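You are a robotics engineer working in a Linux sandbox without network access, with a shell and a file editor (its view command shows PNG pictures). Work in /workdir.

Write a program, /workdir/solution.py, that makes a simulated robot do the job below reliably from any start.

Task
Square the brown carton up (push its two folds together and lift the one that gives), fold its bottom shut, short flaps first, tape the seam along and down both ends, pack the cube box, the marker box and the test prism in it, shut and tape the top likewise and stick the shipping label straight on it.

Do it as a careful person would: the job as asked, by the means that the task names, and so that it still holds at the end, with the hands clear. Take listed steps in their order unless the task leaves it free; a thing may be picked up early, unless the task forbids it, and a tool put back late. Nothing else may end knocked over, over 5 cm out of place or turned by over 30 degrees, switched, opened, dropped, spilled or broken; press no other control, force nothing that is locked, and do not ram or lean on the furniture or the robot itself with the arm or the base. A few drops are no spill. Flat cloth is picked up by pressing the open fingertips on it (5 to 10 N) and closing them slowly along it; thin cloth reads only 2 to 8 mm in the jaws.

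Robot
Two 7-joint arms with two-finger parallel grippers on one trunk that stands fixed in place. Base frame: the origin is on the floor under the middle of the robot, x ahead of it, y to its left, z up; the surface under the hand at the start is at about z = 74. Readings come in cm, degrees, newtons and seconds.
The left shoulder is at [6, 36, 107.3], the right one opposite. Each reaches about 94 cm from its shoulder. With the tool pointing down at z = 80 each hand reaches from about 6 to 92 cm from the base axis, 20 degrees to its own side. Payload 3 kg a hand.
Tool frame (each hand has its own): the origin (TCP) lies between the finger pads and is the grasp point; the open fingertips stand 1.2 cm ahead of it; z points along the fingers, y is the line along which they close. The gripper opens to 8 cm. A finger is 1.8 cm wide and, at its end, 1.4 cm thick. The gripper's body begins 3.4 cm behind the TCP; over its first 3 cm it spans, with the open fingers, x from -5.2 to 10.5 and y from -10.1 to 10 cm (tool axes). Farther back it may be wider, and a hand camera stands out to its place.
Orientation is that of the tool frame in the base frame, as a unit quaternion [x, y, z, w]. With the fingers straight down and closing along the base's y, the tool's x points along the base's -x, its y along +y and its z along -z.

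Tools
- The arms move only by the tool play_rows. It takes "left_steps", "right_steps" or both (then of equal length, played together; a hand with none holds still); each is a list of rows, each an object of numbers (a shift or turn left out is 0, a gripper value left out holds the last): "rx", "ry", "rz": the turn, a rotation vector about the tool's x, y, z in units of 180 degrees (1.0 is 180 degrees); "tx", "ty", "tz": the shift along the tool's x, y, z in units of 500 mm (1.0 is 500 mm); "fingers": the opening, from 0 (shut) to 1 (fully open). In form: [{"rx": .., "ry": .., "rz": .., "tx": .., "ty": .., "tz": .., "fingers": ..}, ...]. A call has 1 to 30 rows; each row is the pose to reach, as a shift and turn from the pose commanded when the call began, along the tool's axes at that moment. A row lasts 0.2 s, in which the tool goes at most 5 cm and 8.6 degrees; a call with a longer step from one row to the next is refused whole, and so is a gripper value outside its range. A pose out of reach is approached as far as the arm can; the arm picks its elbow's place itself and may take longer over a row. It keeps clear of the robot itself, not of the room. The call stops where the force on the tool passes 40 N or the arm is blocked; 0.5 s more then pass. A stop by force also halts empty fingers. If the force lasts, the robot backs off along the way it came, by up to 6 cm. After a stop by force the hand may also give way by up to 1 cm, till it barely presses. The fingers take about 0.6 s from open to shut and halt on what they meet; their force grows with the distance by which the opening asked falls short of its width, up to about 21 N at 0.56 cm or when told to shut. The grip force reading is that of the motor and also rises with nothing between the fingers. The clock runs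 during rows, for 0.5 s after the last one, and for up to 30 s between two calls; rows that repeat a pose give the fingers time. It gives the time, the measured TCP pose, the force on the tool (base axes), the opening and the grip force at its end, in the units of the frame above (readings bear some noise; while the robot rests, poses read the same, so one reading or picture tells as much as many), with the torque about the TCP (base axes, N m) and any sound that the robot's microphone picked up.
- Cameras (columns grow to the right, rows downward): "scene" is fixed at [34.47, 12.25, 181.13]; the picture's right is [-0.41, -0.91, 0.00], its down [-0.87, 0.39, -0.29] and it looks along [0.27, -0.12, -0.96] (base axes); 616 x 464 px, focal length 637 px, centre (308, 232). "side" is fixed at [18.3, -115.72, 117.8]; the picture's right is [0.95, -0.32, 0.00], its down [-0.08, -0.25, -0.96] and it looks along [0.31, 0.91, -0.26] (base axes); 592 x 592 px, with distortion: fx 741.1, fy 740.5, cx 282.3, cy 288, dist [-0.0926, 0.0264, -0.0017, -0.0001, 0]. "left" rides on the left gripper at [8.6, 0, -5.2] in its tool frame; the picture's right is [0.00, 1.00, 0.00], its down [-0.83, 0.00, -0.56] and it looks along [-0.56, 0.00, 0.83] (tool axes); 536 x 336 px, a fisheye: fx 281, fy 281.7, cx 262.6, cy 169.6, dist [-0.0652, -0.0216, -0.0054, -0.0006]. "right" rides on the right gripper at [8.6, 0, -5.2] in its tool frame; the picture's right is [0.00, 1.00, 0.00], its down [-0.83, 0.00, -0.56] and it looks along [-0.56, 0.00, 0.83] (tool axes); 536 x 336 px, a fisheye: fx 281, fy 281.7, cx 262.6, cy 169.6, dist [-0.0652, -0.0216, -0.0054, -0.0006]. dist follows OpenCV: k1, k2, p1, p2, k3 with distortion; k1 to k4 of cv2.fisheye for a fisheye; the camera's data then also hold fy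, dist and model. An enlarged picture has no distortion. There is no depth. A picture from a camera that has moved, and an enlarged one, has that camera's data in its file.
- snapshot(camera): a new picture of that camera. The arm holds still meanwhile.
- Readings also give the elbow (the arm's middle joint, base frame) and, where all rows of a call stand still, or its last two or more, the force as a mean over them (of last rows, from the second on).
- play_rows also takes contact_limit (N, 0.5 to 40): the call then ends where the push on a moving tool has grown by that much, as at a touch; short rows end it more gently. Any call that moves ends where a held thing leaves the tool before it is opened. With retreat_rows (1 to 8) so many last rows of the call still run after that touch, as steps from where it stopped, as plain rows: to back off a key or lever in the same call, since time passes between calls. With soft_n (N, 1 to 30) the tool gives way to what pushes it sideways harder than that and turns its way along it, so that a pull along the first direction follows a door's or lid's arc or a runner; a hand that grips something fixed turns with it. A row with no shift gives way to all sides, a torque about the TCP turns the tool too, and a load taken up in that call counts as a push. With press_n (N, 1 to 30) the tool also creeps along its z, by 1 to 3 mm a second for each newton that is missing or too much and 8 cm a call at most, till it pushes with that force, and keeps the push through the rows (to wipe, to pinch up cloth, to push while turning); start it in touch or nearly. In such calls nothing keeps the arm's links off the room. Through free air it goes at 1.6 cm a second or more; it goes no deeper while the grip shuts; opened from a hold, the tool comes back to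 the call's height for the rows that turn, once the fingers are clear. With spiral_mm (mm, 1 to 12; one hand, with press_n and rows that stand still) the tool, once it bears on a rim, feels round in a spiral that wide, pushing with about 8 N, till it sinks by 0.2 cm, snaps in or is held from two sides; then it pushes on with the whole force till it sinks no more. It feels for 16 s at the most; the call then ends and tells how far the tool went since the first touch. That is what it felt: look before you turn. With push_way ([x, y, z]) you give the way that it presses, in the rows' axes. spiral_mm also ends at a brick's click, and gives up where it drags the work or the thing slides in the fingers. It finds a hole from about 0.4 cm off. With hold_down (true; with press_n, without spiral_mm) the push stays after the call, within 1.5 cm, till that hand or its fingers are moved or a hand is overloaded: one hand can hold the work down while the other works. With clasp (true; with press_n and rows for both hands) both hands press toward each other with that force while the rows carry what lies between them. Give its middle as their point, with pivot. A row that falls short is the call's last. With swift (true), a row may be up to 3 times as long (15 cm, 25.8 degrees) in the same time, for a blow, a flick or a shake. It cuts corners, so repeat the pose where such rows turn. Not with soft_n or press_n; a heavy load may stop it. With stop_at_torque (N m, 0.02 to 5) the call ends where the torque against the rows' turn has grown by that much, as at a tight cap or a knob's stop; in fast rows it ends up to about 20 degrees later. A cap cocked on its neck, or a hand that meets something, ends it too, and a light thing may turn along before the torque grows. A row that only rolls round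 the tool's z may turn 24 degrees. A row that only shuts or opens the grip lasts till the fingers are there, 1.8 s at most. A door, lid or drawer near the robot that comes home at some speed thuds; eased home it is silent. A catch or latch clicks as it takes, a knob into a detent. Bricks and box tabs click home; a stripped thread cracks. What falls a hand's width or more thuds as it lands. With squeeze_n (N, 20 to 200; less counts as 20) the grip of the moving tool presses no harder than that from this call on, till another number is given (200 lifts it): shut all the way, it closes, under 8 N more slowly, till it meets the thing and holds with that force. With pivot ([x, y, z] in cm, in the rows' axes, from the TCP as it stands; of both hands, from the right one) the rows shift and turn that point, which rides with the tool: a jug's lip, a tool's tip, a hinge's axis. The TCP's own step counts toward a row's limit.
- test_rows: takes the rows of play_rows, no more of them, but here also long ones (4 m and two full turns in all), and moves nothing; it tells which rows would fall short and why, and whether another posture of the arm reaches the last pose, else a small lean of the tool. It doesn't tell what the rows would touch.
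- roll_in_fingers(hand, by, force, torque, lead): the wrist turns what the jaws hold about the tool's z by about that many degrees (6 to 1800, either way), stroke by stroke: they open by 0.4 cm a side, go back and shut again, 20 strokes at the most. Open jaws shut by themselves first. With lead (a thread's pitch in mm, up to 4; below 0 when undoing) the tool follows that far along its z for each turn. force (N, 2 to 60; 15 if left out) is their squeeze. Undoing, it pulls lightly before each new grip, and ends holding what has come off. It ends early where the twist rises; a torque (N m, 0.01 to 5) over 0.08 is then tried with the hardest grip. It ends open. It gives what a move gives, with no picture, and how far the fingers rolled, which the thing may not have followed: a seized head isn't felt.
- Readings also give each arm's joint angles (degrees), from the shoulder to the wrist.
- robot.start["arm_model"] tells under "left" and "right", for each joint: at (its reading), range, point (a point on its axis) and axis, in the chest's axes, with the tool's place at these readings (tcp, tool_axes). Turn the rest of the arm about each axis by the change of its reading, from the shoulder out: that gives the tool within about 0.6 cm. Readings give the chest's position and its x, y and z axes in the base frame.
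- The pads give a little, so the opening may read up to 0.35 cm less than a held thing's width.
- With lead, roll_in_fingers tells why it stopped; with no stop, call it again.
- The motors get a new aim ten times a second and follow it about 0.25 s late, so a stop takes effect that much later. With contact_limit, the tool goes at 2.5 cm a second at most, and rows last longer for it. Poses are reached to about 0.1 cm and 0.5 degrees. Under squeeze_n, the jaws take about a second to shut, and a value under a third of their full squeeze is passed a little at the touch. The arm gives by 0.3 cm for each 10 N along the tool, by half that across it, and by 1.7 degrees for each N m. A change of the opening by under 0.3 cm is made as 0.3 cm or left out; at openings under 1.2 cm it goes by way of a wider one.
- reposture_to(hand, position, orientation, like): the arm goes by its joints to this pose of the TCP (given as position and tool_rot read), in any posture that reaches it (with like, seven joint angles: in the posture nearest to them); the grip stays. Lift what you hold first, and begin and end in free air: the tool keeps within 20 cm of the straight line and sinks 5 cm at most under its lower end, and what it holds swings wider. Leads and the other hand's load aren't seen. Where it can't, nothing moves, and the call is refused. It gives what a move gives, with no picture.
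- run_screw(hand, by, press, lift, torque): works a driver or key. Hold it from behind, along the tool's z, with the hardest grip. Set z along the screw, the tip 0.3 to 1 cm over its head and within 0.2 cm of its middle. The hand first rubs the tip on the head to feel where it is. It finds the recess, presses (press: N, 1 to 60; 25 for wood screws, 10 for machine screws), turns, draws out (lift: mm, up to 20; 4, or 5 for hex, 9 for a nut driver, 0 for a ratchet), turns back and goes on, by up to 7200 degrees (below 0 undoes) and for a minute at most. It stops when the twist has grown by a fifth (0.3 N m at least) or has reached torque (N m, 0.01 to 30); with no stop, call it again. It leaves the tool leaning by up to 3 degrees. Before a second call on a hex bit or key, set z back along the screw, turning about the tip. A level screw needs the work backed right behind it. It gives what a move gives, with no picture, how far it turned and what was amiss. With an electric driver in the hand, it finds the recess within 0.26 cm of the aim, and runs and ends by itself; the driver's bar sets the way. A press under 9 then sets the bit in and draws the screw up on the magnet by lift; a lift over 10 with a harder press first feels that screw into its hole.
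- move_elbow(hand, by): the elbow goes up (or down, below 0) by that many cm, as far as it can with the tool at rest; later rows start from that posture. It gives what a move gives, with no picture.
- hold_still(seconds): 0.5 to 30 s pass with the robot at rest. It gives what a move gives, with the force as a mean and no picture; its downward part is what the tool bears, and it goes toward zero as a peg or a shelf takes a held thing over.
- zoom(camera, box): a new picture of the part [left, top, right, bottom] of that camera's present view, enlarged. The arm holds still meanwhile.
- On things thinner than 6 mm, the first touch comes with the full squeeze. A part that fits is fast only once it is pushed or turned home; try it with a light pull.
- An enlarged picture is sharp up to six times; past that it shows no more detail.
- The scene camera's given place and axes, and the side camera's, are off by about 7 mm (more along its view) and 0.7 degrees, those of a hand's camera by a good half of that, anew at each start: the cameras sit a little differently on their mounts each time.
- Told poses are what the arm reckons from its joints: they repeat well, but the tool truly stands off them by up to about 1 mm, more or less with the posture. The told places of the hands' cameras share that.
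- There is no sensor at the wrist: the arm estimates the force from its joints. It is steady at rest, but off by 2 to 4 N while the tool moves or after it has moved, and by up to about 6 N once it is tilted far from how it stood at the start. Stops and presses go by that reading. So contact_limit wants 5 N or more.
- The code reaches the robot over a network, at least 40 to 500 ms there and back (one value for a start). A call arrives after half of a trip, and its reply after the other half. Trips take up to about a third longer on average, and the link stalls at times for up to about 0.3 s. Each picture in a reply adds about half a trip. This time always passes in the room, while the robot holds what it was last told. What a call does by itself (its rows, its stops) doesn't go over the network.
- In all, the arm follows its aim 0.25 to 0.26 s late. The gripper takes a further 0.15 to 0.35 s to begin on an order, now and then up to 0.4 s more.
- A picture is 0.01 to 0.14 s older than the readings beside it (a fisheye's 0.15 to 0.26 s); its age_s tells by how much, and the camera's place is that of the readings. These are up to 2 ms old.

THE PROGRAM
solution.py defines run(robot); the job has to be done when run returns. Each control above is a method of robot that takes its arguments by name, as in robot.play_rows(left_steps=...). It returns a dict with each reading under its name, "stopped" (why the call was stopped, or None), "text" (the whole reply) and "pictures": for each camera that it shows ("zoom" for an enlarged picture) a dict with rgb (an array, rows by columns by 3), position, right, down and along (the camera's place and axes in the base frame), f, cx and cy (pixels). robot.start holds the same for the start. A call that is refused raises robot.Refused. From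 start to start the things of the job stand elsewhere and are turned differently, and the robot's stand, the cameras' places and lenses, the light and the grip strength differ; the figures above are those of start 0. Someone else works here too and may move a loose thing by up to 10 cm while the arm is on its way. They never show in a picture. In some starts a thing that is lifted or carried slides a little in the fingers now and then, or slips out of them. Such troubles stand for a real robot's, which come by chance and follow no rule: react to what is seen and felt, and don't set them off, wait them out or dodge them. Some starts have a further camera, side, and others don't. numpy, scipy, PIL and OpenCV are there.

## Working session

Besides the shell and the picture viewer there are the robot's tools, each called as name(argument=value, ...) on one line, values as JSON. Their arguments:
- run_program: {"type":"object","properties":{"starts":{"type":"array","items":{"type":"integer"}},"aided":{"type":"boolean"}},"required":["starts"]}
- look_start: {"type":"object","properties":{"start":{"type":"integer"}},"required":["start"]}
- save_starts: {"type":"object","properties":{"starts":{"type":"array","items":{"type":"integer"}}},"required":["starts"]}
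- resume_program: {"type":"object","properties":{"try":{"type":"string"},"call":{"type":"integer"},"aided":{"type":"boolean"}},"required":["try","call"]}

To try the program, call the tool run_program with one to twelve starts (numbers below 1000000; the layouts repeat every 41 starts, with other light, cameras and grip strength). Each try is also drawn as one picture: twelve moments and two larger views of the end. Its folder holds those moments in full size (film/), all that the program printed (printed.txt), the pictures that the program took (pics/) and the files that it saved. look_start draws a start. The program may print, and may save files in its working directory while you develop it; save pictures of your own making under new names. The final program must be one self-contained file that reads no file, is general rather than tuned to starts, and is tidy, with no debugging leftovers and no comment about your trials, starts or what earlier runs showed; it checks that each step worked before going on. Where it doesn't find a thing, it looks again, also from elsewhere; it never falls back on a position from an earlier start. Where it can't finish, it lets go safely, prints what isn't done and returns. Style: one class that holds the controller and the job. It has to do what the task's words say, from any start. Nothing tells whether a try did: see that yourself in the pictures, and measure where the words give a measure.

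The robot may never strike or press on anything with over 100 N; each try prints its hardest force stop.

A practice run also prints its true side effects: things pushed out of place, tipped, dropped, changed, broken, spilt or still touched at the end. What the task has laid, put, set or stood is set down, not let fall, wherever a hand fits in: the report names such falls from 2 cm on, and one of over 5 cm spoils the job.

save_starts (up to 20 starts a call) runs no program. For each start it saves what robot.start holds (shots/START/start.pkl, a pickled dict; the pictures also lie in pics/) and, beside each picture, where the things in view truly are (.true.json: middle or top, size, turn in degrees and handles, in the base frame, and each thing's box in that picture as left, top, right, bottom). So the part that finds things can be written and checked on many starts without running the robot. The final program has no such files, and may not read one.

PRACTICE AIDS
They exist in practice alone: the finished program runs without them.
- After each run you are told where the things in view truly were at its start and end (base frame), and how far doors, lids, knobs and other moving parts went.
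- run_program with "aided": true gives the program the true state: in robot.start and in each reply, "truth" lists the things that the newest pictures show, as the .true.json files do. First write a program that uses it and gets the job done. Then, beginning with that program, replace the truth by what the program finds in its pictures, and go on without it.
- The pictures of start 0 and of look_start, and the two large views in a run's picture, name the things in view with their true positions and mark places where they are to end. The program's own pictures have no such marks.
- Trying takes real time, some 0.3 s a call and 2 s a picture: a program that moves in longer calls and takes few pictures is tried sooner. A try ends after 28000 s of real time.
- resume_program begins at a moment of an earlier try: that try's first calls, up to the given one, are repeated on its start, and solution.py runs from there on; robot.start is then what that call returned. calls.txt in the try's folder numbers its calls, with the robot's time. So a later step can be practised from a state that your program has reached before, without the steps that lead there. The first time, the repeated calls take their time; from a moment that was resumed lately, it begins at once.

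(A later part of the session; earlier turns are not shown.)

View /workdir/v/a.png

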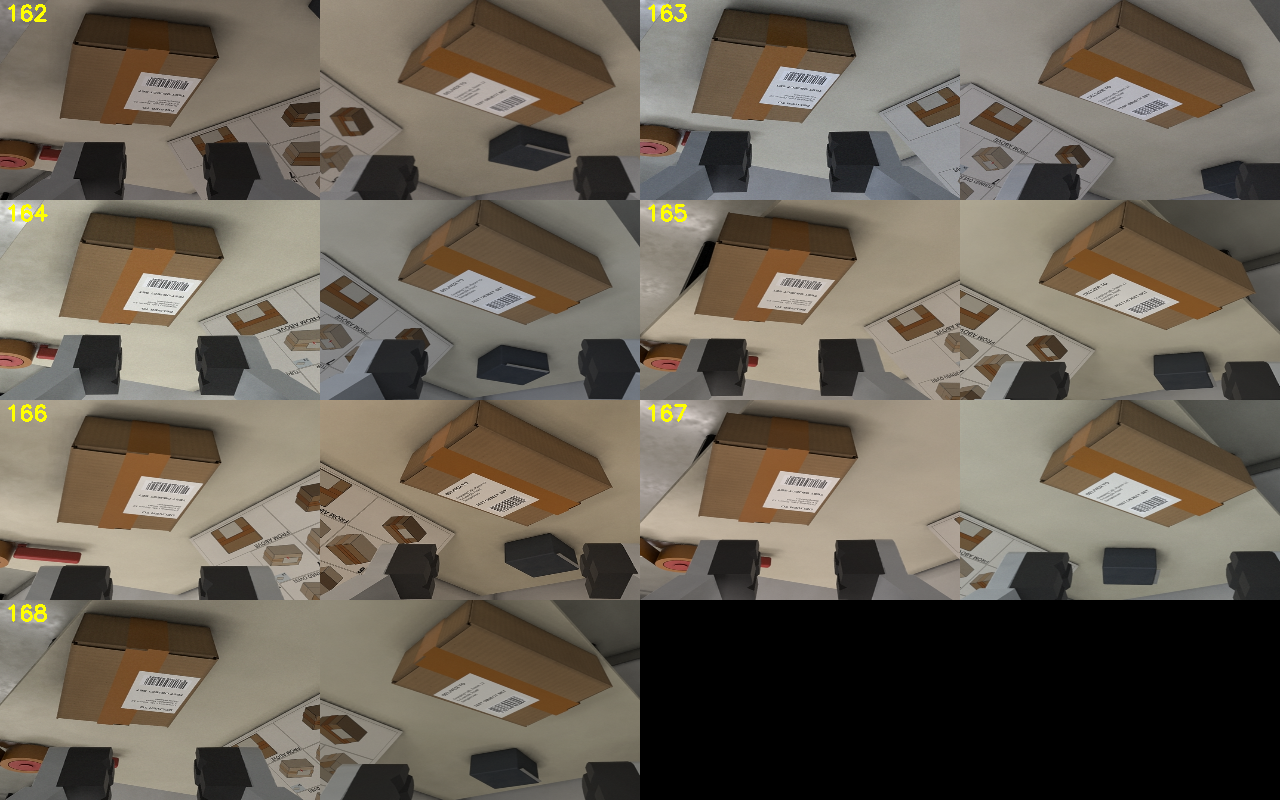

